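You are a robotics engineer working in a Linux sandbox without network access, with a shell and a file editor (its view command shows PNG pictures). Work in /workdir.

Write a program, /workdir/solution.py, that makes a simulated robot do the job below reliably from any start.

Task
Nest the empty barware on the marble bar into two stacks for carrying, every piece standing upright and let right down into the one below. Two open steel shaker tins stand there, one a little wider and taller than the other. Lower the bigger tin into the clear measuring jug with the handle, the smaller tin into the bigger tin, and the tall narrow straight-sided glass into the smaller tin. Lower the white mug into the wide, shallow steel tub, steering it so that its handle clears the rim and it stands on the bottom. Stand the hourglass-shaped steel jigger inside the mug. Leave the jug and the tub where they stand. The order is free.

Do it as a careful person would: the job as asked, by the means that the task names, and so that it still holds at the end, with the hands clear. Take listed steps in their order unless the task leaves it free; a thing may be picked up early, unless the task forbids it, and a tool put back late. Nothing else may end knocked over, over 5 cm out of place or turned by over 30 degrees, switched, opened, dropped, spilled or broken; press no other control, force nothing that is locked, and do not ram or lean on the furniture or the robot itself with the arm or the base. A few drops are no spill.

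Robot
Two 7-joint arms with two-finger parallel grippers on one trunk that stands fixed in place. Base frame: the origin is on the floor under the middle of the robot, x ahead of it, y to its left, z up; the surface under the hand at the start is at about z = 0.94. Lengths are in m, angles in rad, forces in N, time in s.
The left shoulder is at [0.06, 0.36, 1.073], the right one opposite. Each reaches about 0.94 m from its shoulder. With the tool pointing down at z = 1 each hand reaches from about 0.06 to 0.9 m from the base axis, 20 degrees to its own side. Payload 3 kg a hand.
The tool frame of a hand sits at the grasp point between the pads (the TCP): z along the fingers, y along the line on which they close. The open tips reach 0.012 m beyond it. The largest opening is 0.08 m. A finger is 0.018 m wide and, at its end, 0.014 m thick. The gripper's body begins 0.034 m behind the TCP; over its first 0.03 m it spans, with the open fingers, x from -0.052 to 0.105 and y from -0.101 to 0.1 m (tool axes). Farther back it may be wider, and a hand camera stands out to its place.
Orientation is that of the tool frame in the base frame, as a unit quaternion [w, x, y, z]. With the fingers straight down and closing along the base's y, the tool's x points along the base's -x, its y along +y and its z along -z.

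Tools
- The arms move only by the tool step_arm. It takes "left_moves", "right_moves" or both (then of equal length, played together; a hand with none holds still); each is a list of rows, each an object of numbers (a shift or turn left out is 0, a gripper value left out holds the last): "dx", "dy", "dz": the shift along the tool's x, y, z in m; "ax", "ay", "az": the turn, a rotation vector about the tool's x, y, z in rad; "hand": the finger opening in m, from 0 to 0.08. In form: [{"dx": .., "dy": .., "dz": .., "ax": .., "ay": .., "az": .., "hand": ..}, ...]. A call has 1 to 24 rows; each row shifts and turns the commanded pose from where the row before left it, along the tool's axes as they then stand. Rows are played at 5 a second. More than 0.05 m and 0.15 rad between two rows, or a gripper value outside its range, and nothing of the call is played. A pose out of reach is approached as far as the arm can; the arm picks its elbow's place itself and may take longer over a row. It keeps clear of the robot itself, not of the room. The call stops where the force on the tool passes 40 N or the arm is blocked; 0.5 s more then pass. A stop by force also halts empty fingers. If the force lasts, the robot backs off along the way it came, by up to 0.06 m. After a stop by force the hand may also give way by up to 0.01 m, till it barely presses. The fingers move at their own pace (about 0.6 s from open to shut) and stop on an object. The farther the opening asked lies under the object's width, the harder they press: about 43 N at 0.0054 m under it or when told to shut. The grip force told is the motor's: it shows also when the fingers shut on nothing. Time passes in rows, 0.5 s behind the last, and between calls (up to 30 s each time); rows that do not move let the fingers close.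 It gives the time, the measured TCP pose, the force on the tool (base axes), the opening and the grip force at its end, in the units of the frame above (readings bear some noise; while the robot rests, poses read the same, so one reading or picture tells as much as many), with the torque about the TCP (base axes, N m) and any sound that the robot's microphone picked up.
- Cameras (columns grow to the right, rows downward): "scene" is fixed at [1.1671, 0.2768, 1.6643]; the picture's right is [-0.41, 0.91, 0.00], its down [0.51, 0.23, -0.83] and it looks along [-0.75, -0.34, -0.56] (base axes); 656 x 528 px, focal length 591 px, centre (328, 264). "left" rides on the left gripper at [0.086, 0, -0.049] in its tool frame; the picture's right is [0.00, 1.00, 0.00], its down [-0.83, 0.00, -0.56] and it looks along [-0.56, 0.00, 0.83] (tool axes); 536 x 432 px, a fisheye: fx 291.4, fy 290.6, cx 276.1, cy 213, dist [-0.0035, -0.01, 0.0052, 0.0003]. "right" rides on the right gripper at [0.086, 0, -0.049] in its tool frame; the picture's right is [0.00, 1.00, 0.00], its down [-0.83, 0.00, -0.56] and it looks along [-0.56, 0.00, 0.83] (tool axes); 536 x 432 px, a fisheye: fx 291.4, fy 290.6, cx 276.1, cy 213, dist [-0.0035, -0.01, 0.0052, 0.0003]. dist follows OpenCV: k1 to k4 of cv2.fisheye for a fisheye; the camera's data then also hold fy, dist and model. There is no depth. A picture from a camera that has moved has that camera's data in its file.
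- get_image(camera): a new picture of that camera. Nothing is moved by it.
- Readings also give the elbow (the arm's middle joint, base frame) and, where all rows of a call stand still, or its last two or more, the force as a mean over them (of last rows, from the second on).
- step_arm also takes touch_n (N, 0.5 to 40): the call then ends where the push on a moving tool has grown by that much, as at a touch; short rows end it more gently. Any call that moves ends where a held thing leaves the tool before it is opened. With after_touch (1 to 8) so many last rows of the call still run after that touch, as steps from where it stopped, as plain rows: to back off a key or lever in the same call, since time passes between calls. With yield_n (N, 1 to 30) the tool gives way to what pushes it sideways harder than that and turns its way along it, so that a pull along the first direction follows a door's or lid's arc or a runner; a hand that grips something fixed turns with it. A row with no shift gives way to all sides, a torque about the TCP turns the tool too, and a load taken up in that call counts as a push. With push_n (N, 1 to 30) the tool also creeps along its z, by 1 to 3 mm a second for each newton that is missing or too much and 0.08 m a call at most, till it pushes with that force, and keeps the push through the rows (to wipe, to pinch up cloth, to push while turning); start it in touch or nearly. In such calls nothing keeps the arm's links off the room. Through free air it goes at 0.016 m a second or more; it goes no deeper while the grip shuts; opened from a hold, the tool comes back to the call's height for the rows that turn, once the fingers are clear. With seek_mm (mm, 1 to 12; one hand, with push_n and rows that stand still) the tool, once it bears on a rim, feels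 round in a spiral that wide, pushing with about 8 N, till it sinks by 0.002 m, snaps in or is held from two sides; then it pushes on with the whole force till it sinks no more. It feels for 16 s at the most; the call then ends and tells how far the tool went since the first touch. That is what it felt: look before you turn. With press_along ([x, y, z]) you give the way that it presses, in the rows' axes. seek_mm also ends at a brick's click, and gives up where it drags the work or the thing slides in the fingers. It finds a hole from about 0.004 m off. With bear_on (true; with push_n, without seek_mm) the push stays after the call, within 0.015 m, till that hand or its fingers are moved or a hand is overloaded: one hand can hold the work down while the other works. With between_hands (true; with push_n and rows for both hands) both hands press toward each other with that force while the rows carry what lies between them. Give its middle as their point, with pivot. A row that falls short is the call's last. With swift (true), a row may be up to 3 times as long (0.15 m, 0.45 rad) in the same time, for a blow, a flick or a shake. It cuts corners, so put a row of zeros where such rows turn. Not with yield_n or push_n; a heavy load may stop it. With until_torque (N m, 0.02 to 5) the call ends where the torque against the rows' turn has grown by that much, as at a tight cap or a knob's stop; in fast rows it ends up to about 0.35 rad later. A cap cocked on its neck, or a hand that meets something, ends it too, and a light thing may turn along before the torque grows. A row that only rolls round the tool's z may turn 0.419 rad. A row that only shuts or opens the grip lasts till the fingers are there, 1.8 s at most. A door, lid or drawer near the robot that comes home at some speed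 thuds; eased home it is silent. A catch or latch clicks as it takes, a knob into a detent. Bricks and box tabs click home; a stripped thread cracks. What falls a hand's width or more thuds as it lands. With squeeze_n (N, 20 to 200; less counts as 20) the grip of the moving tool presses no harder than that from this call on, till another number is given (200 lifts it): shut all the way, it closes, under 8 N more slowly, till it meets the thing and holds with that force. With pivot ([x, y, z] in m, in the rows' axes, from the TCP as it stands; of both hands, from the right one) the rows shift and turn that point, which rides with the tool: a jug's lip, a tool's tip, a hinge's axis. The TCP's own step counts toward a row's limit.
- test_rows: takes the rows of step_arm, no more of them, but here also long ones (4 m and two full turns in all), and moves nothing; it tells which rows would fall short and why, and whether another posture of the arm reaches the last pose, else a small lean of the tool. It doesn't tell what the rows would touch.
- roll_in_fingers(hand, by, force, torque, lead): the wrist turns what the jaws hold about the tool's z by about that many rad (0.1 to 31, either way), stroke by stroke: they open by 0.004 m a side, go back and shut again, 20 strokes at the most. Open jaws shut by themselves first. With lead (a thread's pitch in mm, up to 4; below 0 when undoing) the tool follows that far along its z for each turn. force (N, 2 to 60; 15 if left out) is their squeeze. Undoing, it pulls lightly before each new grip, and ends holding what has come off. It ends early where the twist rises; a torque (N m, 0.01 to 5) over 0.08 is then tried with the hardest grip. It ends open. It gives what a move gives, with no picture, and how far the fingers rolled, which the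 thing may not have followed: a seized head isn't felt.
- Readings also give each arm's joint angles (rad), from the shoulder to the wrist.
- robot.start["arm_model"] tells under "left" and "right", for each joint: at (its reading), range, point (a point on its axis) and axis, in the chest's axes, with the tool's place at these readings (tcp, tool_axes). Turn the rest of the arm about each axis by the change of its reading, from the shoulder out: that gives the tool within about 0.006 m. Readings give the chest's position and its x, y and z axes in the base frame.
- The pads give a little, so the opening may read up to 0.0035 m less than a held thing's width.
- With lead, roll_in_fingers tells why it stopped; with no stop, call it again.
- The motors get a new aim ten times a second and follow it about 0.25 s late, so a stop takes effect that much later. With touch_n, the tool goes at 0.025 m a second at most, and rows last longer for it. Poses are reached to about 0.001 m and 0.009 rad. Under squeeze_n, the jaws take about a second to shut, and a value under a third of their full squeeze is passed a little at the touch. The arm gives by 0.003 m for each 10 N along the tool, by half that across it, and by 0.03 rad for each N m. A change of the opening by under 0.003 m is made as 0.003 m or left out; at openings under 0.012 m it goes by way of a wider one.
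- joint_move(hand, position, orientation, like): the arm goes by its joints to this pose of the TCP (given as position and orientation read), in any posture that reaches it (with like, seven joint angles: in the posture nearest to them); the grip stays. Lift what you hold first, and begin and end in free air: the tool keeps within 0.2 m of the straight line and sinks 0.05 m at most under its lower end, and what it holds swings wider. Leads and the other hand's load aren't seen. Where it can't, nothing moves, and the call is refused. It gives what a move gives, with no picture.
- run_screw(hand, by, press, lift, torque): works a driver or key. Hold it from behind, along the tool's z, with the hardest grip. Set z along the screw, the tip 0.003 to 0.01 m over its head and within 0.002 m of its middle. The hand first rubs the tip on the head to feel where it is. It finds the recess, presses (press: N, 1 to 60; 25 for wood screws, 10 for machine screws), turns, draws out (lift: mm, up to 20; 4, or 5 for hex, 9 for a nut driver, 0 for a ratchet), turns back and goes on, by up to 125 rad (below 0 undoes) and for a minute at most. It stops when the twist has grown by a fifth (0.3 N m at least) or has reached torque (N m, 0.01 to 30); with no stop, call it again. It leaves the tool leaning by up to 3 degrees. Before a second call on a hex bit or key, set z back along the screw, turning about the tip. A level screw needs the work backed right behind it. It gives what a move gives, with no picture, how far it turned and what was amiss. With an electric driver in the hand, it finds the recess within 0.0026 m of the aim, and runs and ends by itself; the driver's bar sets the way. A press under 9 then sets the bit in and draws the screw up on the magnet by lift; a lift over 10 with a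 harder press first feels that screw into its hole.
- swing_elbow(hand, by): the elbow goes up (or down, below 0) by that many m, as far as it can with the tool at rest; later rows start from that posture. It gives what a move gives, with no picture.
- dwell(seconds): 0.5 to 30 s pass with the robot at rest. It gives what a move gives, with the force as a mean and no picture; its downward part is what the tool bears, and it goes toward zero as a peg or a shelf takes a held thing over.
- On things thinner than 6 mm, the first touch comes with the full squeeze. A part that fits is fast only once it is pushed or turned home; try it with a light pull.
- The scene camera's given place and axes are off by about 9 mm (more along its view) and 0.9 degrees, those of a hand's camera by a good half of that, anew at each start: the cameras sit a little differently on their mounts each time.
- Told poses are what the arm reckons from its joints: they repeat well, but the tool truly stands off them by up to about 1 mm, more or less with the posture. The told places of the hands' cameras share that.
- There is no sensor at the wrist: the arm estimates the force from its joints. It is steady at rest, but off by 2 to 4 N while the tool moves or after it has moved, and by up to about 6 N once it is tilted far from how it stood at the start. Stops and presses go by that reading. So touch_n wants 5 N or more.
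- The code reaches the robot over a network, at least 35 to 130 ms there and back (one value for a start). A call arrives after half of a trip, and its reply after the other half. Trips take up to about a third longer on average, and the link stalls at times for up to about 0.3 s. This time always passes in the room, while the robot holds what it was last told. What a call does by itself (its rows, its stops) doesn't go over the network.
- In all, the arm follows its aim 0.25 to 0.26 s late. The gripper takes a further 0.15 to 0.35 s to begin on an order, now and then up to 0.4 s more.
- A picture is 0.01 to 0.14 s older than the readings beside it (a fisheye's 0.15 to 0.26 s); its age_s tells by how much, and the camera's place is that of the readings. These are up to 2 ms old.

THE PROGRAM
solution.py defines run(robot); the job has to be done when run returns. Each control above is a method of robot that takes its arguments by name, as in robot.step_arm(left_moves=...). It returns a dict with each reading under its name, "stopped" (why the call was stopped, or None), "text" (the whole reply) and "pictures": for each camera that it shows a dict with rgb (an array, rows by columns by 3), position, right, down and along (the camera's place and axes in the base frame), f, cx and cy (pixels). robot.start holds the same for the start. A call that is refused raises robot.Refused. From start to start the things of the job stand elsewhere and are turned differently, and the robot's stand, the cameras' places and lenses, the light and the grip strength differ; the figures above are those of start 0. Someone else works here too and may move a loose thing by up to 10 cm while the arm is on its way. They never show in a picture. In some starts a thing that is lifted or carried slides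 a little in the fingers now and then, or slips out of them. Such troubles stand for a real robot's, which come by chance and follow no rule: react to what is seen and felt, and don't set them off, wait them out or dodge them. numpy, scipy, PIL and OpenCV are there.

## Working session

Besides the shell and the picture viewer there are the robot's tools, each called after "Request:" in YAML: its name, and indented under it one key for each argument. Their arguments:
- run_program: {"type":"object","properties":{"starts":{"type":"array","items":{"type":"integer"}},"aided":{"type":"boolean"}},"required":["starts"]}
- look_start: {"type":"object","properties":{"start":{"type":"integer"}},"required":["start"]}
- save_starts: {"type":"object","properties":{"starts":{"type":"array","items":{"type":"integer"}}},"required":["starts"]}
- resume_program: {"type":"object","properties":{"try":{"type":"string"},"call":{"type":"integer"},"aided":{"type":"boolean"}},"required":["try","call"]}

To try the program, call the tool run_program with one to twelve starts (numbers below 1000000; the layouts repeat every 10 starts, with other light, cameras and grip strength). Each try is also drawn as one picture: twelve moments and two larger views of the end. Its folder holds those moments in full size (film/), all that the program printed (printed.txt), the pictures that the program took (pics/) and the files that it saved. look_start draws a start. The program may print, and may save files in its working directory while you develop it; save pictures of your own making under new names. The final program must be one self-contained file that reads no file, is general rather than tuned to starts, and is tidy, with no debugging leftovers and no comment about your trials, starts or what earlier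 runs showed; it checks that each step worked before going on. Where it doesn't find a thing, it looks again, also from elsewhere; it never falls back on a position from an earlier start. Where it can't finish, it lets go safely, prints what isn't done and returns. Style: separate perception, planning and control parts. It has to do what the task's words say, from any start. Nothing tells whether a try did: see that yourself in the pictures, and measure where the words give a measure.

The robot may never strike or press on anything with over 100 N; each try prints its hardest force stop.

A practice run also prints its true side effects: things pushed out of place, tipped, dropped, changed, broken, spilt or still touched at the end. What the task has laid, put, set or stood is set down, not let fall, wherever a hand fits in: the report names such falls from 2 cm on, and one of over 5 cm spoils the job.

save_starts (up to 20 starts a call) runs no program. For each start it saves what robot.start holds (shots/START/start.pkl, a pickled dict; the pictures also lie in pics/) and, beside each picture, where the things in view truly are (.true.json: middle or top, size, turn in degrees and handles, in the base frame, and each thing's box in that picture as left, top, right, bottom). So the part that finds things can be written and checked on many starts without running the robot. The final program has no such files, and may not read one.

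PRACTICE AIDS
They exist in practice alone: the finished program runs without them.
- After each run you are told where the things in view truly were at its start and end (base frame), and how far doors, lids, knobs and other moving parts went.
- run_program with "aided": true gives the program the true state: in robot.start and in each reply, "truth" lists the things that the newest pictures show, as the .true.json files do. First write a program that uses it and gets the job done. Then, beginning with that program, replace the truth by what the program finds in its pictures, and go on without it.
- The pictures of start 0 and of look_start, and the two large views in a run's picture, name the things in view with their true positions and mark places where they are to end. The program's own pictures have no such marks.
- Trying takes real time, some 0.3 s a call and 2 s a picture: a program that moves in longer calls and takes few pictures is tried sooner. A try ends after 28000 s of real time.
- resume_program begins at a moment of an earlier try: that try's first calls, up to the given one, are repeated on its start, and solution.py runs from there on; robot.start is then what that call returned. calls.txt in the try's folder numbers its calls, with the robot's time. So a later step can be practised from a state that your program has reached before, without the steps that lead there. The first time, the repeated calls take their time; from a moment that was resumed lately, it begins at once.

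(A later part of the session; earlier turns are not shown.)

View /workdir/v/r.png

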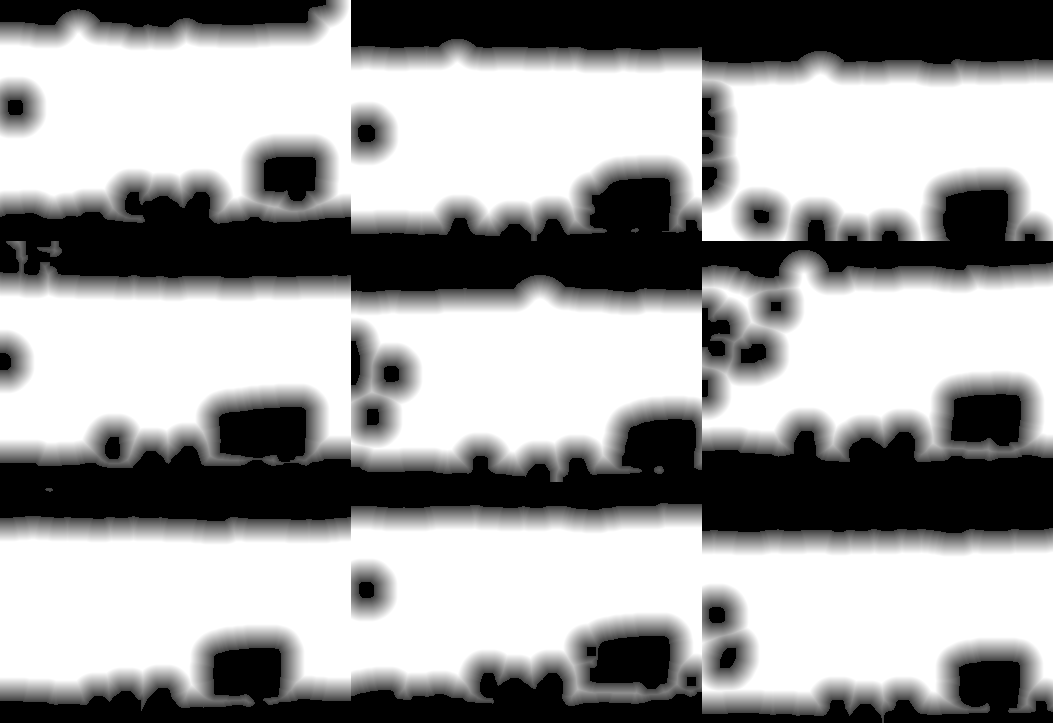

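```bash
cd /workdir && cat src/a_head.py && cat src/b_see.py
```

```text
"""Nest the barware into two stacks: tins and glass into the jug, mug and jigger into the tub.

The hand cameras survey the bar and are calibrated on its pattern. Each piece is found by its
rim, a ring of known size at a known height. The tins and the mug are too wide for the jaws and
leave no room for a finger outside once nested, so they are held by spreading the fingers in
their mouths; the glass and the jigger are gripped from outside. Each is lowered until it bears.
"""
from dataclasses import dataclass, replace
from itertools import combinations, product
from typing import NamedTuple

import cv2
import numpy as np
from scipy.ndimage import distance_transform_edt, gaussian_filter1d
from scipy.optimize import least_squares
from scipy.spatial.transform import Rotation

# ---------------------------------------------------------------------------------------------
# The robot and the barware
# ---------------------------------------------------------------------------------------------

BAR_Z = 0.94
HANDS = ("left", "right")
SIDE = {"left": 1.0, "right": -1.0}
OTHER = {"left": "right", "right": "left"}
FULL_OPENING = 0.08
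FINGER_TIP = 0.012               # beyond the grasp point
FINGER_ROOT = 0.034              # behind the grasp point


class Cues(NamedTuple):
    """Weights of what makes a rim stand out in a picture."""
    edge: float                  # any contour along it
    line: float                  # a light line; a dark one if below 0
    tint: float = 0.0            # less yellow inside than outside
    shade: float = 0.0           # darker inside than outside


@dataclass(frozen=True)
class Kind:
    """Shape and look of a piece, and how it is held and seated."""
    name: str
    radius: float                # of the rim
    height: float
    handle: float = 0.0          # from the axis to the end of the handle
    spout: float = 0.0           # bulge of the rim opposite the handle
    cues: Cues = Cues(0.35, 0.35, 0.3)
    nested_cues: Cues = Cues(0.45, 0.55)
    seat: float = 0.0            # height of its foot above the bar once nested
    from_inside: bool = False    # held by spreading the fingers in its mouth
    free_opening: float = 0.0    # opening with which the fingers pass its rim
    held_opening: float = 0.0    # opening at which the fingers stop on it
    grip_depth: float = 0.0      # of the grasp point under the rim

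    @property
    def extent(self):
        return max(self.radius + 0.002, self.handle)

    @property
    def hang(self):
        """From the grasp point down to the foot."""
        return self.height - self.grip_depth


JUG = Kind("measuring jug", 0.059, 0.145, handle=0.102, spout=0.0115, cues=Cues(0.3, 0.5, 0.2))
TUB = Kind("tub", 0.077, 0.072)
BIG_TIN = Kind("bigger tin", 0.0438, 0.113, seat=0.004,
               from_inside=True, free_opening=0.030, held_opening=0.0545, grip_depth=0.001)
SMALL_TIN = Kind("smaller tin", 0.039, 0.101, seat=0.008,
                 from_inside=True, free_opening=0.022, held_opening=0.0465, grip_depth=-0.002)
GLASS = Kind("tall glass", 0.033, 0.150, cues=Cues(0.35, -0.55, 0.15), nested_cues=Cues(0.5, -0.55),
             seat=0.027, free_opening=0.080, held_opening=0.066, grip_depth=0.020)
MUG = Kind("mug", 0.038, 0.095, handle=0.077, seat=0.004,
           from_inside=True, free_opening=0.018, held_opening=0.042, grip_depth=0.002)
JIGGER = Kind("jigger", 0.0225, 0.104, cues=Cues(0.35, 0.2, 0.45), nested_cues=Cues(0.5, 0.0, shade=0.5),
              seat=0.011, free_opening=0.070, held_opening=0.044, grip_depth=0.001)
KINDS = (TUB, MUG, BIG_TIN, SMALL_TIN, JUG, GLASS, JIGGER)
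HOLDER = {BIG_TIN: JUG, SMALL_TIN: BIG_TIN, GLASS: SMALL_TIN, MUG: TUB, JIGGER: MUG}


@dataclass(frozen=True)
class Piece:
    """Where a piece stands."""
    kind: Kind
    xy: np.ndarray
    nested: bool = False
    turn: float = None           # bearing of its handle

    @property
    def foot(self):
        return BAR_Z + self.kind.seat * self.nested

    @property
    def top(self):
        return self.foot + self.kind.height

    def rim_radius(self, angle):
        if self.turn is None:
            return np.full(np.shape(angle), self.kind.radius)
        from_spout = (angle - self.turn) % (2 * np.pi) - np.pi
        return self.kind.radius + self.kind.spout * np.exp(-0.5 * (from_spout / 0.21) ** 2)

    def rim(self):
        angles = np.radians(np.arange(0, 360, 6))
        return self.xy + heading(angles) * self.rim_radius(angles)[:, None]

    def crest(self):
        """Points along the rim and along the top of the handle."""
        points = at_height(self.rim(), self.top)
        if self.turn is None:
            return points
        spine = np.outer(np.linspace(self.kind.radius, self.kind.handle, 5), heading(self.turn))
        sides = [self.xy + spine + side * heading(self.turn + np.pi / 2) for side in (-0.01, 0.01)]
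        return np.vstack([points, at_height(np.vstack(sides), self.top - 0.008)])


class Pose(NamedTuple):
    """A pose of the tool: the camera lies behind the heading yaw, the fingers lean toward it."""
    xy: np.ndarray
    z: float
    yaw: float
    lean: float = 0.0

    @property
    def position(self):
        return at_height(self.xy, self.z)

    @property
    def axes(self):
        return Rotation.from_euler("ZY", [self.yaw, np.pi - self.lean]).as_matrix()

    def at(self, z):
        return self._replace(z=z)


class Setback(Exception):
    """A step did not go as planned."""


def heading(angle):
    return np.stack([np.cos(angle), np.sin(angle)], axis=-1)


def bearing(vector):
    return float(np.arctan2(vector[1], vector[0]))


def distance(a, b):
    return np.linalg.norm(np.asarray(a) - np.asarray(b), axis=-1)


def at_height(xy, z):
    xy = np.asarray(xy, float)
    return np.concatenate([xy, np.broadcast_to(z, xy.shape[:-1])[..., None]], axis=-1)


# ---------------------------------------------------------------------------------------------
# Perception
# ---------------------------------------------------------------------------------------------

LENS_FIELD = 1.02                # rad from the optical axis within which the lens gives a picture
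BODY_BELOW = 0.58                # rad under the optical axis from which the gripper fills it
SURVEY_SCORE = 0.28              # least score of a rim in the survey
CLOSE_SCORE = 0.40               # least score of a rim seen from close by
EXPECTED_BONUS = 0.12            # added to the score at the place where a rim is expected


@dataclass(frozen=True)
class Grid:
    """A level raster in the base frame: rows run along x, columns along y."""
    origin: np.ndarray
    shape: tuple
    step: float

    @classmethod
    def around(cls, centre, span, step):
        half = np.ceil(np.broadcast_to(span, 2) / step).astype(int)
        return cls(np.asarray(centre) - half * step, tuple(2 * half + 1), step)

    @classmethod
    def over_bar(cls, step):
        return cls.around((0.57, 0.0), (0.48, 0.70), step)

    def xy(self, index=None):
        if index is None:
            index = np.moveaxis(np.indices(self.shape), 0, -1)
        return self.origin + np.asarray(index) * self.step

    def index(self, xy):
        cells = np.rint((np.asarray(xy) - self.origin) / self.step).astype(int)
        return np.clip(cells, 0, np.array(self.shape) - 1)


@dataclass(frozen=True)
class View:
    """A picture from a hand's fisheye camera, with the camera's pose."""
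    hand: str
    rgb: np.ndarray
    clear: np.ndarray            # 1 where neither the gripper nor its load hides the room
    position: np.ndarray
    axes: np.ndarray             # columns: right, down, along
    focal: np.ndarray
    centre: np.ndarray
    distortion: np.ndarray

    @classmethod
    def of(cls, hand, picture):
        rgb = np.asarray(picture["rgb"], np.float32)
        axes = np.column_stack([picture["right"], picture["down"], picture["along"]])
        focal = np.array([picture["f"], picture["fy"]])
        centre = np.array([picture["cx"], picture["cy"]]) - 0.5
        clear = np.zeros(rgb.shape[:2], np.uint8)
        cv2.circle(clear, np.rint(centre).astype(int), int(LENS_FIELD * focal[0]), 1, -1)
        clear[int(centre[1] + BODY_BELOW * focal[1]):] = 0
        return cls(hand, rgb, clear, np.asarray(picture["position"], float),
                   Rotation.from_matrix(axes).as_matrix(), focal, centre, np.asarray(picture["dist"]))

    def remounted(self, error):
        """The same view, with the mount's error (shift and turn, in camera axes) taken in."""
        return replace(self, position=self.position + self.axes @ error[:3],
                       axes=self.axes @ Rotation.from_rotvec(error[3:]).as_matrix())

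    def without(self, *bodies):
        """The same view, with the outlines of these convex point sets marked as hidden."""
        hidden = np.zeros_like(self.clear)
        for points in bodies:
            cv2.fillConvexPoly(hidden, cv2.convexHull(self.project(points).astype(np.int32)), 1)
        return replace(self, clear=self.clear & (1 - cv2.dilate(hidden, np.ones((5, 5), np.uint8))))

    def project(self, points):
        local = (points - self.position) @ self.axes
        across = np.maximum(np.hypot(local[..., 0], local[..., 1]), 1e-9)
        angle = np.arctan2(across, local[..., 2])
        bent = angle * np.polyval([*self.distortion[::-1], 1.0], angle ** 2)
        return self.centre + self.focal * local[..., :2] * (bent / across)[..., None]

    def sample(self, points):
        """The colours at a 2-D array of points, and which of the points are in sight."""
        pixels = self.project(points).astype(np.float32)
        colours = cv2.remap(self.rgb, pixels, None, cv2.INTER_CUBIC, borderMode=cv2.BORDER_REPLICATE)
        return np.maximum(colours, 0.0), cv2.remap(self.clear, pixels, None, cv2.INTER_NEAREST)

    def steepness(self, points):
        """Cosine of the angle between the vertical and the lines of sight to these points."""
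        return (self.position[2] - points[..., 2]) / distance(points, self.position)

    def cast(self, rays, z):
        """Where rays, given in camera axes, meet the level plane at z."""
        rays = rays @ self.axes.T
        return self.position[:2] + rays[:, :2] * ((z - self.position[2]) / rays[:, 2:])


def finger_bodies(pose, opening):
    """Convex point sets that enclose the fingers."""
    tip = np.array(list(product((-0.011, 0.011), (-0.001, 0.016), (-0.008, 0.014))))
    root = np.vstack([tip[::2], list(product((-0.013, 0.013), (0.0, 0.030), (-0.036, -0.018)))])
    return [pose.position + ((part + [0.0, opening / 2, 0.0]) * [1.0, side, 1.0]) @ pose.axes.T
            for part in (tip, root) for side in (-1, 1)]


def piece_body(kind, xy, foot):
    """A convex point set that encloses an upright piece, less its handle."""
    rim = Piece(kind, xy).rim()
    return np.vstack([at_height(rim, foot), at_height(rim, foot + kind.height)])


def blur(image, sigma):
    return cv2.GaussianBlur(image, (0, 0), sigma)


def marble_features(view):
    """Marks in the bar's pattern: their rough places, their rays and their descriptors."""
    grid = Grid.around(view.position[:2], 0.36, 0.0012)
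    colours, seen = view.sample(at_height(grid.xy(), BAR_Z))
    shade = np.log(colours.mean(axis=2) + 10.0)
    pattern = np.clip(128 + 170 * (shade - blur(shade, 12)), 0, 255).astype(np.uint8)
    keys, descriptors = cv2.SIFT_create(1500).detectAndCompute(
        pattern, cv2.erode(seen, np.ones((15, 15), np.uint8)))
    xy = grid.xy(np.reshape([key.pt[::-1] for key in keys], (-1, 2)))
    return xy, (at_height(xy, BAR_Z) - view.position) @ view.axes, descriptors


def match_marble(views):
    """For each pair of overlapping views, the rays that meet the same marks on the bar."""
    features = [marble_features(view) for view in views]
    matcher, pairs = cv2.BFMatcher(), []
    for i, j in combinations(range(len(views)), 2):
        (xy_i, rays_i, marks_i), (xy_j, rays_j, marks_j) = features[i], features[j]
        if distance(views[i].position, views[j].position) > 0.36 or min(len(xy_i), len(xy_j)) < 20:
            continue
        found = [(best.queryIdx, best.trainIdx) for best, second in matcher.knnMatch(marks_i, marks_j, k=2)
                 if best.distance < 0.75 * second.distance]
        a, b = np.array(found, int).reshape(-1, 2).T
        near = np.flatnonzero(distance(xy_i[a], xy_j[b]) < 0.06)
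        if len(near) >= 12:
            near = near[::1 + len(near) // 80]
            pairs.append((i, j, rays_i[a[near]], rays_j[b[near]]))
    return pairs


def calibrate(views):
    """The mounting error of each hand's camera that makes all views agree on the bar's pattern."""
    pairs = match_marble(views)
    spread = np.tile([0.005] * 3 + [0.01] * 3, 2)

    def misfit(errors):
        fixed = [view.remounted(errors.reshape(2, 6)[HANDS.index(view.hand)]) for view in views]
        gaps = [fixed[i].cast(a, BAR_Z) - fixed[j].cast(b, BAR_Z) for i, j, a, b in pairs]
        return np.concatenate([*(1000 * gap.ravel() for gap in gaps), 0.3 * errors / spread])

    errors = np.zeros(12)
    for loss, scale in (("soft_l1", 2.0), ("cauchy", 0.7)):
        errors = least_squares(misfit, errors, loss=loss, f_scale=scale, x_scale=spread).x
    return dict(zip(HANDS, errors.reshape(2, 6)))


def slope(image):
    """The gradient as a complex field."""
    return (cv2.Sobel(image, -1, 0, 1) + 1j * cv2.Sobel(image, -1, 1, 0)) / 8


def soft_unit(field, power, floor):
    """The field scaled so that faint contours count about as much as strong ones."""
    return field / np.sqrt(power + floor ** 2)


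def rim_evidence(colours, cues, sigma):
    """Three complex fields: contours and lines (by twice their normal's angle), and steps."""
    logs = np.log(colours + 8.0)
    shade = blur(logs.mean(axis=2), sigma)
    lighter = slope(shade)
    yellower = slope(blur(logs @ np.float32([0.5, 0.5, -1.0]), 1.3 * sigma))
    power = np.abs(lighter) ** 2
    edge = lighter ** 2 / (0.7 * blur(power, 2.0) + 0.3 * power + 0.01 ** 2)

    xx, yy, xy = (cv2.Sobel(shade, -1, *order, scale=0.25) for order in ((0, 2), (2, 0), (1, 1)))
    ridge = yy - xx - 2j * xy
    ridge_power = np.abs(ridge) ** 2
    line = soft_unit(ridge, (blur(ridge_power, 3.0) + ridge_power) / 2, 0.005) * (cues.line * (xx + yy) < 0)

    step = (cues.tint * soft_unit(yellower, np.abs(yellower) ** 2, 0.012)
            + cues.shade * soft_unit(lighter, power, 0.04))
    return np.stack([cues.edge * edge, cues.line * line, step])


def correlate(field, kernel):
    """At each cell, the real inner product of a complex kernel with the field around it."""
    return sum(cv2.filter2D(part(field).astype(np.float32), -1, part(kernel).astype(np.float32),
                            borderType=cv2.BORDER_CONSTANT) for part in (np.real, np.imag))


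class RimPlane:
    """What several views show in the level plane of a piece's rim."""

    def __init__(self, views, piece, grid):
        self.grid = grid
        self.evidence = np.zeros((3, *grid.shape), np.complex64)
        self.weight = np.zeros(grid.shape, np.float32)
        cues = piece.kind.nested_cues if piece.nested else piece.kind.cues
        plane = at_height(grid.xy(), piece.top)
        for view in views:
            span = 2.2 * (view.position[2] - piece.top)
            low, high = grid.index(view.position[:2] - span), grid.index(view.position[:2] + span) + 1
            part = np.s_[low[0]:high[0], low[1]:high[1]]
            colours, seen = view.sample(plane[part])
            weight = cv2.erode(seen, np.ones((7, 7), np.uint8)) * np.clip(
                (view.steepness(plane[part]) - 0.42) / 0.3, 0.0, 1.0).astype(np.float32)
            self.evidence[(..., *part)] += weight * rim_evidence(colours, cues, 0.001 / grid.step)
            self.weight[part] += weight

    def scores(self, piece, doubt=0.15):
        """How well this piece's rim fits with its middle at each cell; less where little is seen."""
        offsets = Grid.around((0, 0), piece.kind.radius + piece.kind.spout + 0.005, self.grid.step).xy() @ [1, 1j]
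        angle = np.angle(offsets)
        radius = piece.rim_radius(angle)
        normal = np.exp(1j * (angle - np.arctan2(piece.rim_radius(angle + 0.01) - radius, 0.01 * radius)))

        def ring(width, outward=0.0):
            band = np.exp(-0.5 * ((np.abs(offsets) - radius - outward) / width) ** 2)
            return band / band.sum()

        kernels = ring(0.0012) * normal ** 2, ring(0.0006) * normal ** 2, ring(0.0006, 0.0012) * normal
        return sum(map(correlate, self.evidence, kernels)) / (correlate(self.weight, ring(0.001)) + doubt)

    def best(self, scores, bias):
        """The highest biased score and its place, finer than the grid."""
        biased = (scores + bias)[1:-1, 1:-1]
        i, j = np.add(np.unravel_index(biased.argmax(), biased.shape), 1)
        shift = [np.clip((after - before) / max(4 * at - 2 * (before + after), 1e-6), -1.0, 1.0)
                 for before, at, after in (scores[i - 1:i + 2, j], scores[i, j - 1:j + 2])]
        return float(biased.max()), self.grid.xy(np.add((i, j), shift))

    def taken(self, kind, others):
        """Cells where a piece of this kind cannot stand, as another stands there."""
        xy = self.grid.xy()
        return sum(distance(xy, other.xy) < 0.8 * (kind.radius + other.kind.radius) for other in others)


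def handle_bearing(views, piece):
    """The way that a handle points: opposite the spout, or where a pale bar joins the body."""
    turns = np.radians(np.arange(0, 360, 4))
    if piece.kind.spout:
        plane = RimPlane(views, piece, Grid.around(piece.xy, piece.kind.extent, 0.001))
        middle = distance(plane.grid.xy(), piece.xy) < 0.003
        return turns[np.argmax([plane.scores(replace(piece, turn=turn))[middle].max() for turn in turns])]
    radii = np.linspace(piece.kind.radius + 0.010, piece.kind.handle - 0.010, 8)
    points = at_height(piece.xy + heading(turns)[:, None] * radii[:, None], piece.top - 0.018)
    paleness, count = np.zeros(len(turns)), np.ones(len(turns))
    for view in views:
        colours, seen = view.without(piece_body(piece.kind, piece.xy, piece.foot)).sample(points)
        seen = (seen > 0) & (view.steepness(points) > 0.65)
        if seen.any():
            pale = np.log(colours.min(axis=2) + 8.0)
            paleness += (seen * np.clip(pale - np.median(pale[seen]), -1.0, 1.5)).sum(axis=1)
            count += seen.sum(axis=1)
    narrow, wide = (gaussian_filter1d(paleness / count, sigma, mode="wrap") for sigma in (1.0, 4.0))
    return turns[np.argmax(narrow - 0.8 * wide)]


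def find_on_bar(views, kind, others):
    """The piece of this kind that stands anywhere on the bar, clear of the others; or None."""
    piece = Piece(kind, np.zeros(2))
    plane = RimPlane(views, piece, Grid.over_bar(0.0015))
    score, xy = plane.best(plane.scores(piece, doubt=0.5), -plane.taken(kind, others))
    if score < SURVEY_SCORE:
        return None
    piece = Piece(kind, xy)
    return replace(piece, turn=handle_bearing(views, piece)) if kind.handle else piece


def find_near(views, piece, others, span, expected=0.006):
    """The piece as close views show it, within span of where it is thought to be; or None."""
    plane = RimPlane(views, piece, Grid.around(piece.xy, span + piece.kind.extent + 0.005, 0.001))
    away = distance(plane.grid.xy(), piece.xy)
    bias = EXPECTED_BONUS * (away < expected) - (away > span) - plane.taken(piece.kind, others)
    score, xy = plane.best(plane.scores(piece), bias)
    return replace(piece, xy=xy) if score >= CLOSE_SCORE else None


class BareBar:
    """How far each place lies from the bar's edge and from things that are not of the job."""

    def __init__(self, views, pieces):
        self.grid = Grid.over_bar(0.004)
        points = at_height(self.grid.xy(), BAR_Z)
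        layers = []
        for view in views:
            colours, seen = view.without(*(piece_body(p.kind, p.xy, p.foot) for p in pieces)).sample(points)
            hidden = (seen == 0) | (view.steepness(points) < 0.5)
            layers.append(np.ma.array(colours, mask=np.repeat(hidden[..., None], 3, axis=2)))
        logs = np.log(blur(np.ma.median(np.ma.stack(layers), axis=0).filled(0.0), 2.5) + 8.0)
        hue = logs - logs.mean(axis=2, keepdims=True)
        middle = distance(points[..., :2], points[..., :2].mean(axis=(0, 1))) < 0.25
        foreign = distance(hue, np.median(hue[middle], axis=0)) > 0.16
        for piece in pieces:
            foreign &= distance(points[..., :2], piece.xy) > piece.kind.extent + 0.025
        foreign = cv2.morphologyEx(foreign.astype(np.uint8), cv2.MORPH_OPEN, np.ones((9, 9), np.uint8))
        self.clearance = distance_transform_edt(foreign == 0) * self.grid.step

    def room(self, xy):
        return self.clearance[tuple(self.grid.index(xy).T)]
```

```bash
cd /workdir && cat dev/base.py dev/collect.py dev/lib.py dev/util.py; ls; ls runs
```

```text
import numpy as np, pickle, os, sys, time
from scipy.spatial.transform import Rotation as Rot

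def quatR(q): return Rot.from_quat([q[1],q[2],q[3],q[0]]).as_matrix()
def down(yaw=0.,tilt=0.):
    return Rot.from_euler('z',yaw).as_matrix()@Rot.from_euler('y',tilt).as_matrix()@np.diag([-1.,1,-1])
NAMES={'extra large spare shaker tin':'big','measuring jug':'jug','shaker tin':'small','tall spoon glass':'glass','mug':'mug','steel ice tub':'tub','steel jigger':'jigger'}
class R:
    def __init__(s,robot):
        s.r=robot; s.st=dict(robot.start); s.log=[]; s.T={}; s.note(robot.start)
    def note(s,o):
        s.st.update({k:v for k,v in o.items() if k!='pictures'})
        tr=o.get('truth')
        if tr:
            if isinstance(tr,dict): tr=tr.get('things',[])
            for t in tr:
                if t['name'] in NAMES: s.T[NAMES[t['name']]]=t
        return o
    def axis(s,n):
        t=s.T[n]; c=np.array(t['centre'][:2]); y=np.radians(t['yaw'])
        return c-{'jug':0.015,'mug':0.0185}.get(n,0)*np.array([np.cos(y),np.sin(y)])
    def pose(s,h): return np.array(s.st[h+'_position']),quatR(s.st[h+'_orientation'])
    def rows(s,h,p,Rm,step=0.045,hand=None):
        p0,R0=s.pose(h); p=np.array(p,float)
        rv=Rot.from_matrix(R0.T@Rm).as_rotvec()
        n=max(1,int(np.ceil(max(np.linalg.norm(p-p0)/step,np.linalg.norm(rv)/0.14))))
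        out=[]
        for i in range(n):
            Ri=R0@Rot.from_rotvec(rv*i/n).as_matrix(); d=Ri.T@(p-p0)/n
            r=dict(zip(('dx','dy','dz','ax','ay','az'),map(float,[*d,*(rv/n)])))
            if hand is not None: r['hand']=hand
            out.append(r)
        return out
    def go(s,h,p,Rm=None,step=0.045,hand=None,**kw):
        if Rm is None: Rm=s.pose(h)[1]
        rows=s.rows(h,p,Rm,step,hand)
        for i in range(0,len(rows),24):
            o=s.note(s.r.step_arm(**{h+'_moves':rows[i:i+24]},**kw))
            if o['stopped']: print('STOP',o['stopped']); break
        pp,RR=s.pose(h)
        print('go',h,np.round(p,4),'err',np.round(pp-p,4),'rot',round(Rot.from_matrix(RR.T@Rm).magnitude(),4),'F',o[h+'_ft_force'],'T',o[h+'_ft_torque'],'w',o[h+'_width'],o[h+'_grip_force'],'t',o['time_s'])
        return o
    def grip(s,h,w,n=5,**kw):
        o=s.note(s.r.step_arm(**{h+'_moves':[{'hand':w}]+[{}]*n},**kw))
        print('grip',h,w,'F',o[h+'_ft_force'],'T',o[h+'_ft_torque'],'w',o[h+'_width'],o[h+'_grip_force'],'t',o['time_s'],o['stopped'])
        return o
    def pic(s,c,tag=''):
        o=s.note(s.r.get_image(camera=c)); p=dict(o['pictures'][c]); p['cam']=c; p['tag']=tag
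        if c!='scene': p['tcp'],p['R']=s.pose(c); p['w']=s.st[c+'_width']
        p['truth']=dict(s.T); s.log.append(p); return o
    def save(s): pickle.dump(s.log,open('log.pkl','wb'))

def tool_axes(yaw, lean=0.0):
    return Rotation.from_euler("ZY", [yaw, -lean]).as_matrix() @ np.diag([-1.0, 1.0, -1.0])
import sys; sys.path.insert(0,'/workdir/dev')
import base, pickle
KN={'big':BIG_TIN,'small':SMALL_TIN,'glass':GLASS,'mug':MUG,'jigger':JIGGER,'jug':JUG,'tub':TUB}
def stretch(h,p,R):
    v=np.array([0.06,0.36*SIDE[h],1.073])-(np.array(p)-0.207*R[:,2]); a=v@R[:,2]
    return np.hypot(a,np.linalg.norm(v-a*R[:,2])-0.088)
def run(robot):
    r=base.R(robot)
    def both(tl,tr):
        a=r.rows('left',*tl); b=r.rows('right',*tr); n=max(len(a),len(b))+2
        a+=[{}]*(n-len(a)); b+=[{}]*(n-len(b))
        o=r.note(robot.step_arm(left_moves=a,right_moves=b))
        e=[np.linalg.norm(r.pose(h)[0]-t[0]) for h,t in zip(HANDS,(tl,tr))]
        if o['stopped'] or max(e)>0.005: print('survey',tl[0],o['stopped'],e)
    rad=lambda h,a: bearing(np.array(a[:2])-[0.06,0.36*SIDE[h]])
    shifts=[0.16,0,-0.16]
    for x,z,lean in ((0.65,1.25,0.0),(0.54,1.28,-0.2),(0.38,1.28,-0.45)):
        for s in shifts:
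            both(*[([x,0.24*SIDE[h]+s,z],tool_axes(rad(h,[x,0.24*SIDE[h]+s]),lean)) for h in HANDS])
            for h in HANDS: r.pic(h,'survey')
        shifts.reverse()
    park={h:([0.30,0.62*SIDE[h],1.3],tool_axes(0.8*SIDE[h])) for h in HANDS}
    both(park['left'],park['right']); r.pic('scene','scene')
    def test(h,wps):
        p0,R0=r.pose(h); rows=[]
        for p,Rm in wps:
            p=np.array(p); rows.append(dict(zip(('dx','dy','dz','ax','ay','az'),map(float,[*(R0.T@(p-p0)),*Rotation.from_matrix(R0.T@Rm).as_rotvec()])))); p0,R0=p,Rm
        return 'every row' in robot.test_rows(**{h+'_moves':rows})['text']
    def tr(h,n,tag):
        r.note(robot.dwell(seconds=0.5)); r.pic(h,tag+':'+n); t=r.T[n]; print('   TRUTH',tag,n,t['centre'],t['tilt'],t['foot_top_z'],'tcp',r.st[h+'_position'])
    def clear(p,R,skip):
        best=1
        for m in ('jug','glass'):
            if m in skip: continue
            pts=np.c_[r.axis(m)+heading(np.arange(24)*np.pi/12)*min(KN[m].extent,0.085),np.full(24,r.T[m]['foot_top_z'][1])]
            q=(pts-p)@R
            for lo,hi in (([-.052,-.101,-.3],[.04,.101,-.034]),([.04,-.035,-.3],[.11,.035,-.034])):
                best=min(best,np.linalg.norm(q-np.clip(q,lo,hi),axis=1).min())
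        return best
    def yaws(h,a,z,zh,lean,skip):
        out=[]
        for d in np.radians(np.arange(-105,106,15)):
            R=tool_axes(rad(h,a)+d,lean); c=clear(np.array([*a,z]),R,skip)
            if stretch(h,[*a,zh],R)<0.708 and c>0.008 and stretch(h,[*a,z],R)>0.205: out.append((abs(d)+60*max(0,0.03-c),R))
        return sorted(out,key=lambda t:t[0])
    todo=[('big','jug'),('small','big'),('glass','small'),('mug','tub'),('jigger','mug')]; last=None; tries=0
    while todo and tries<9:
        tries+=1
        n,to=todo[0]; k=KN[n]; a=r.axis(n); b=r.axis(to); zg=0.94+k.height-k.grip_depth
        if r.T[n]['tilt']>10: print('TIPPED',n); todo.pop(0); continue
        over={'tub':1.012,'mug':1.04}.get(to,1.085); zc=over+0.025+zg-0.94; skipb={n,'jug'} if over>1.08 else {n}
        opts=[]
        for h in HANDS:
            for lean in np.radians([0,10,-10,18]):
                A=yaws(h,a,zg,zg+0.08,lean,{n}); B=yaws(h,b,zg+k.seat,zc,lean,skipb)
                if A: opts.append((abs(lean)*10+A[0][0]+(B[0][0] if B else 20)+stretch(h,[*a,zg],A[0][1]),h,lean,A,B))
        _,h,lean,A,B=min(opts,key=lambda t:t[0]); print('==',n,h,np.degrees(lean),'relay' if not B else '')
        if last and last!=h: r.go(last,[*r.pose(last)[0][:2],1.2]); r.go(last,*park[last])
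        last=h
        zl=max([z for z in np.arange(zg+0.08,1.22,0.01) if stretch(h,[*a,z],A[0][1])<0.708],default=zg+0.08)
        Ra=next((R for c,R in A if test(h,[([*a,zl],R),([*a,zg],R)])),A[0][1])
        r.go(h,[*a,zl],Ra,hand=0.08); tr(h,n,'look')
        if distance(r.axis(n),a)>0.004: print('MOVED before look',n,a,r.axis(n)); continue
        r.go(h,[*a,0.94+k.height+0.04],Ra); tr(h,n,'hover')
        if distance(r.axis(n),a)>0.004: print('MOVED before hover',n,a,r.axis(n)); r.go(h,[*a,zl],Ra); continue
        r.go(h,[*a,0.94+k.height+0.025],Ra,hand=k.free_opening,step=0.004)
        r.go(h,[*a,zg],Ra,step=0.005,touch_n=7)
        r.grip(h,0.08 if k.from_inside else 0,3)
        r.go(h,[*a,min(zl,zg+0.175)],Ra,step=0.02); tr(h,n,'lifted')
        if abs(r.st[h+'_width']-k.held_opening)>0.006: print('LOST'); r.go(h,[*a,zl],Ra,hand=0.08); continue
        relay=not B; seat=k.seat
        if relay:
            g=[np.array([x,y]) for x in np.arange(0.4,0.63,0.02) for y in np.arange(-0.1,0.11,0.02)]
            b=max(g,key=lambda q:min(distance(q,r.axis(m))-KN[m].extent for m in KN if m!=n)); zc=zg+0.08; B=yaws(h,b,zg,zc,lean,{n}); seat=0
        Rb=B[0][1]
        def dest():
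            if relay: return b
            if n!='mug': return r.axis(to)
            y=np.radians(r.T['mug']['yaw'])+bearing(Rb[:2,1])-bearing(r.pose(h)[1][:2,1]); return r.axis(to)-0.018*heading(y)
        b=dest(); N=int(distance(a,b)/0.03)+2; P=np.linspace(a,b,N)
        need=np.array([max([r.T[m]['foot_top_z'][1] for m in KN if m!=n and distance(q,r.axis(m))<KN[m].extent+k.extent+0.04]+[0.95])+0.025+zg-0.94 for q in P]); need[-1]=zc; need[0]=max(need[0],r.pose(h)[0][2])
        need=np.minimum(np.maximum.accumulate(need),np.maximum.accumulate(need[::-1])[::-1])
        rv=Rotation.from_matrix(Ra.T@Rb).as_rotvec()
        for i in range(N):
            if i in (0,N-1) or need[i]!=need[i-1] or need[i]!=need[i+1]:
                if r.go(h,[*P[i],need[i]],Ra@Rotation.from_rotvec(rv*i/(N-1)).as_matrix(),step=0.025)['stopped']: break
        tr(h,to,'over'); print('   held',r.T[n])
        if abs(r.st[h+'_width']-k.held_opening)>0.006: print('LOST'); r.pic('scene','lost'); r.go(h,[*r.pose(h)[0][:2],1.2],hand=0.08); continue
        if distance(dest(),b)>0.004: print('MOVED holder',b,dest()); b=dest(); r.go(h,[*b,zc],Rb,step=0.025); tr(h,to,'over')
        r.go(h,[*b,zg+seat-0.004],Rb,step=0.01,touch_n=7); tr(h,n,'seated')
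        if n=='glass':
            r.go(h,[*b,zg+seat-0.015],Rb,step=0.002,touch_n=12); tr(h,n,'seated')
        r.grip(h,k.free_opening,3)
        r.go(h,[*b,zc-0.02],Rb,step=0.025); tr(h,n,'after')
        if not relay: todo.pop(0)
    for p in r.log: p['rgb']=cv2.imencode('.png',p['rgb'])[1]
    r.save()
    print('\n'*3000)
import sys,glob,pickle,time,os,types
M=types.ModuleType('M'); sys.modules['M']=M
def load_src(*files):
    src=''.join(open(f).read() for f in files)
    exec(compile(src,'SRC','exec'),M.__dict__); return {k:v for k,v in M.__dict__.items() if not k.startswith('__')}
import numpy as np,cv2
np.set_printoptions(precision=4,suppress=True,linewidth=200)
RUNS=sorted(glob.glob('/workdir/runs/00[67]_start*'))
def load(run):
    L=pickle.load(open(run+'/log.pkl','rb'))
    for p in L: p['rgb']=cv2.imdecode(p['rgb'],1)
    return L
def axis(T,n):
    t=T[n]; c=np.array(t['centre'][:2]); y=np.radians(t['yaw'])
    return c-{'jug':0.015,'mug':0.0185}.get(n,0)*np.array([np.cos(y),np.sin(y)])
KN={'tub':TUB,'mug':MUG,'big':BIG_TIN,'small':SMALL_TIN,'jug':JUG,'glass':GLASS,'jigger':JIGGER}
def pose_of(p,R):
    yaw=bearing([R[1,1],-R[0,1]]); return Pose(p[:2],p[2],yaw,float(np.arctan2(R[:2,2]@heading(yaw),-R[2,2])))
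def mkview(p,E,held=None):
    po=pose_of(p['tcp'],p['R']); b=finger_bodies(po,p['w'])
    if held: b.append(piece_body(held,po.xy,po.z-held.hang))
    return View.of(p['cam'],p).remounted(E[p['cam']]).without(*b)
dev
old
pics
runs
shots
solution.py
src
start0
v
002_start9
003_start2
004_start2
005_start2
006_start1
006_start3
006_start9
007_start20
007_start22
007_start24
007_start25
007_start26
007_start27
007_start28
```

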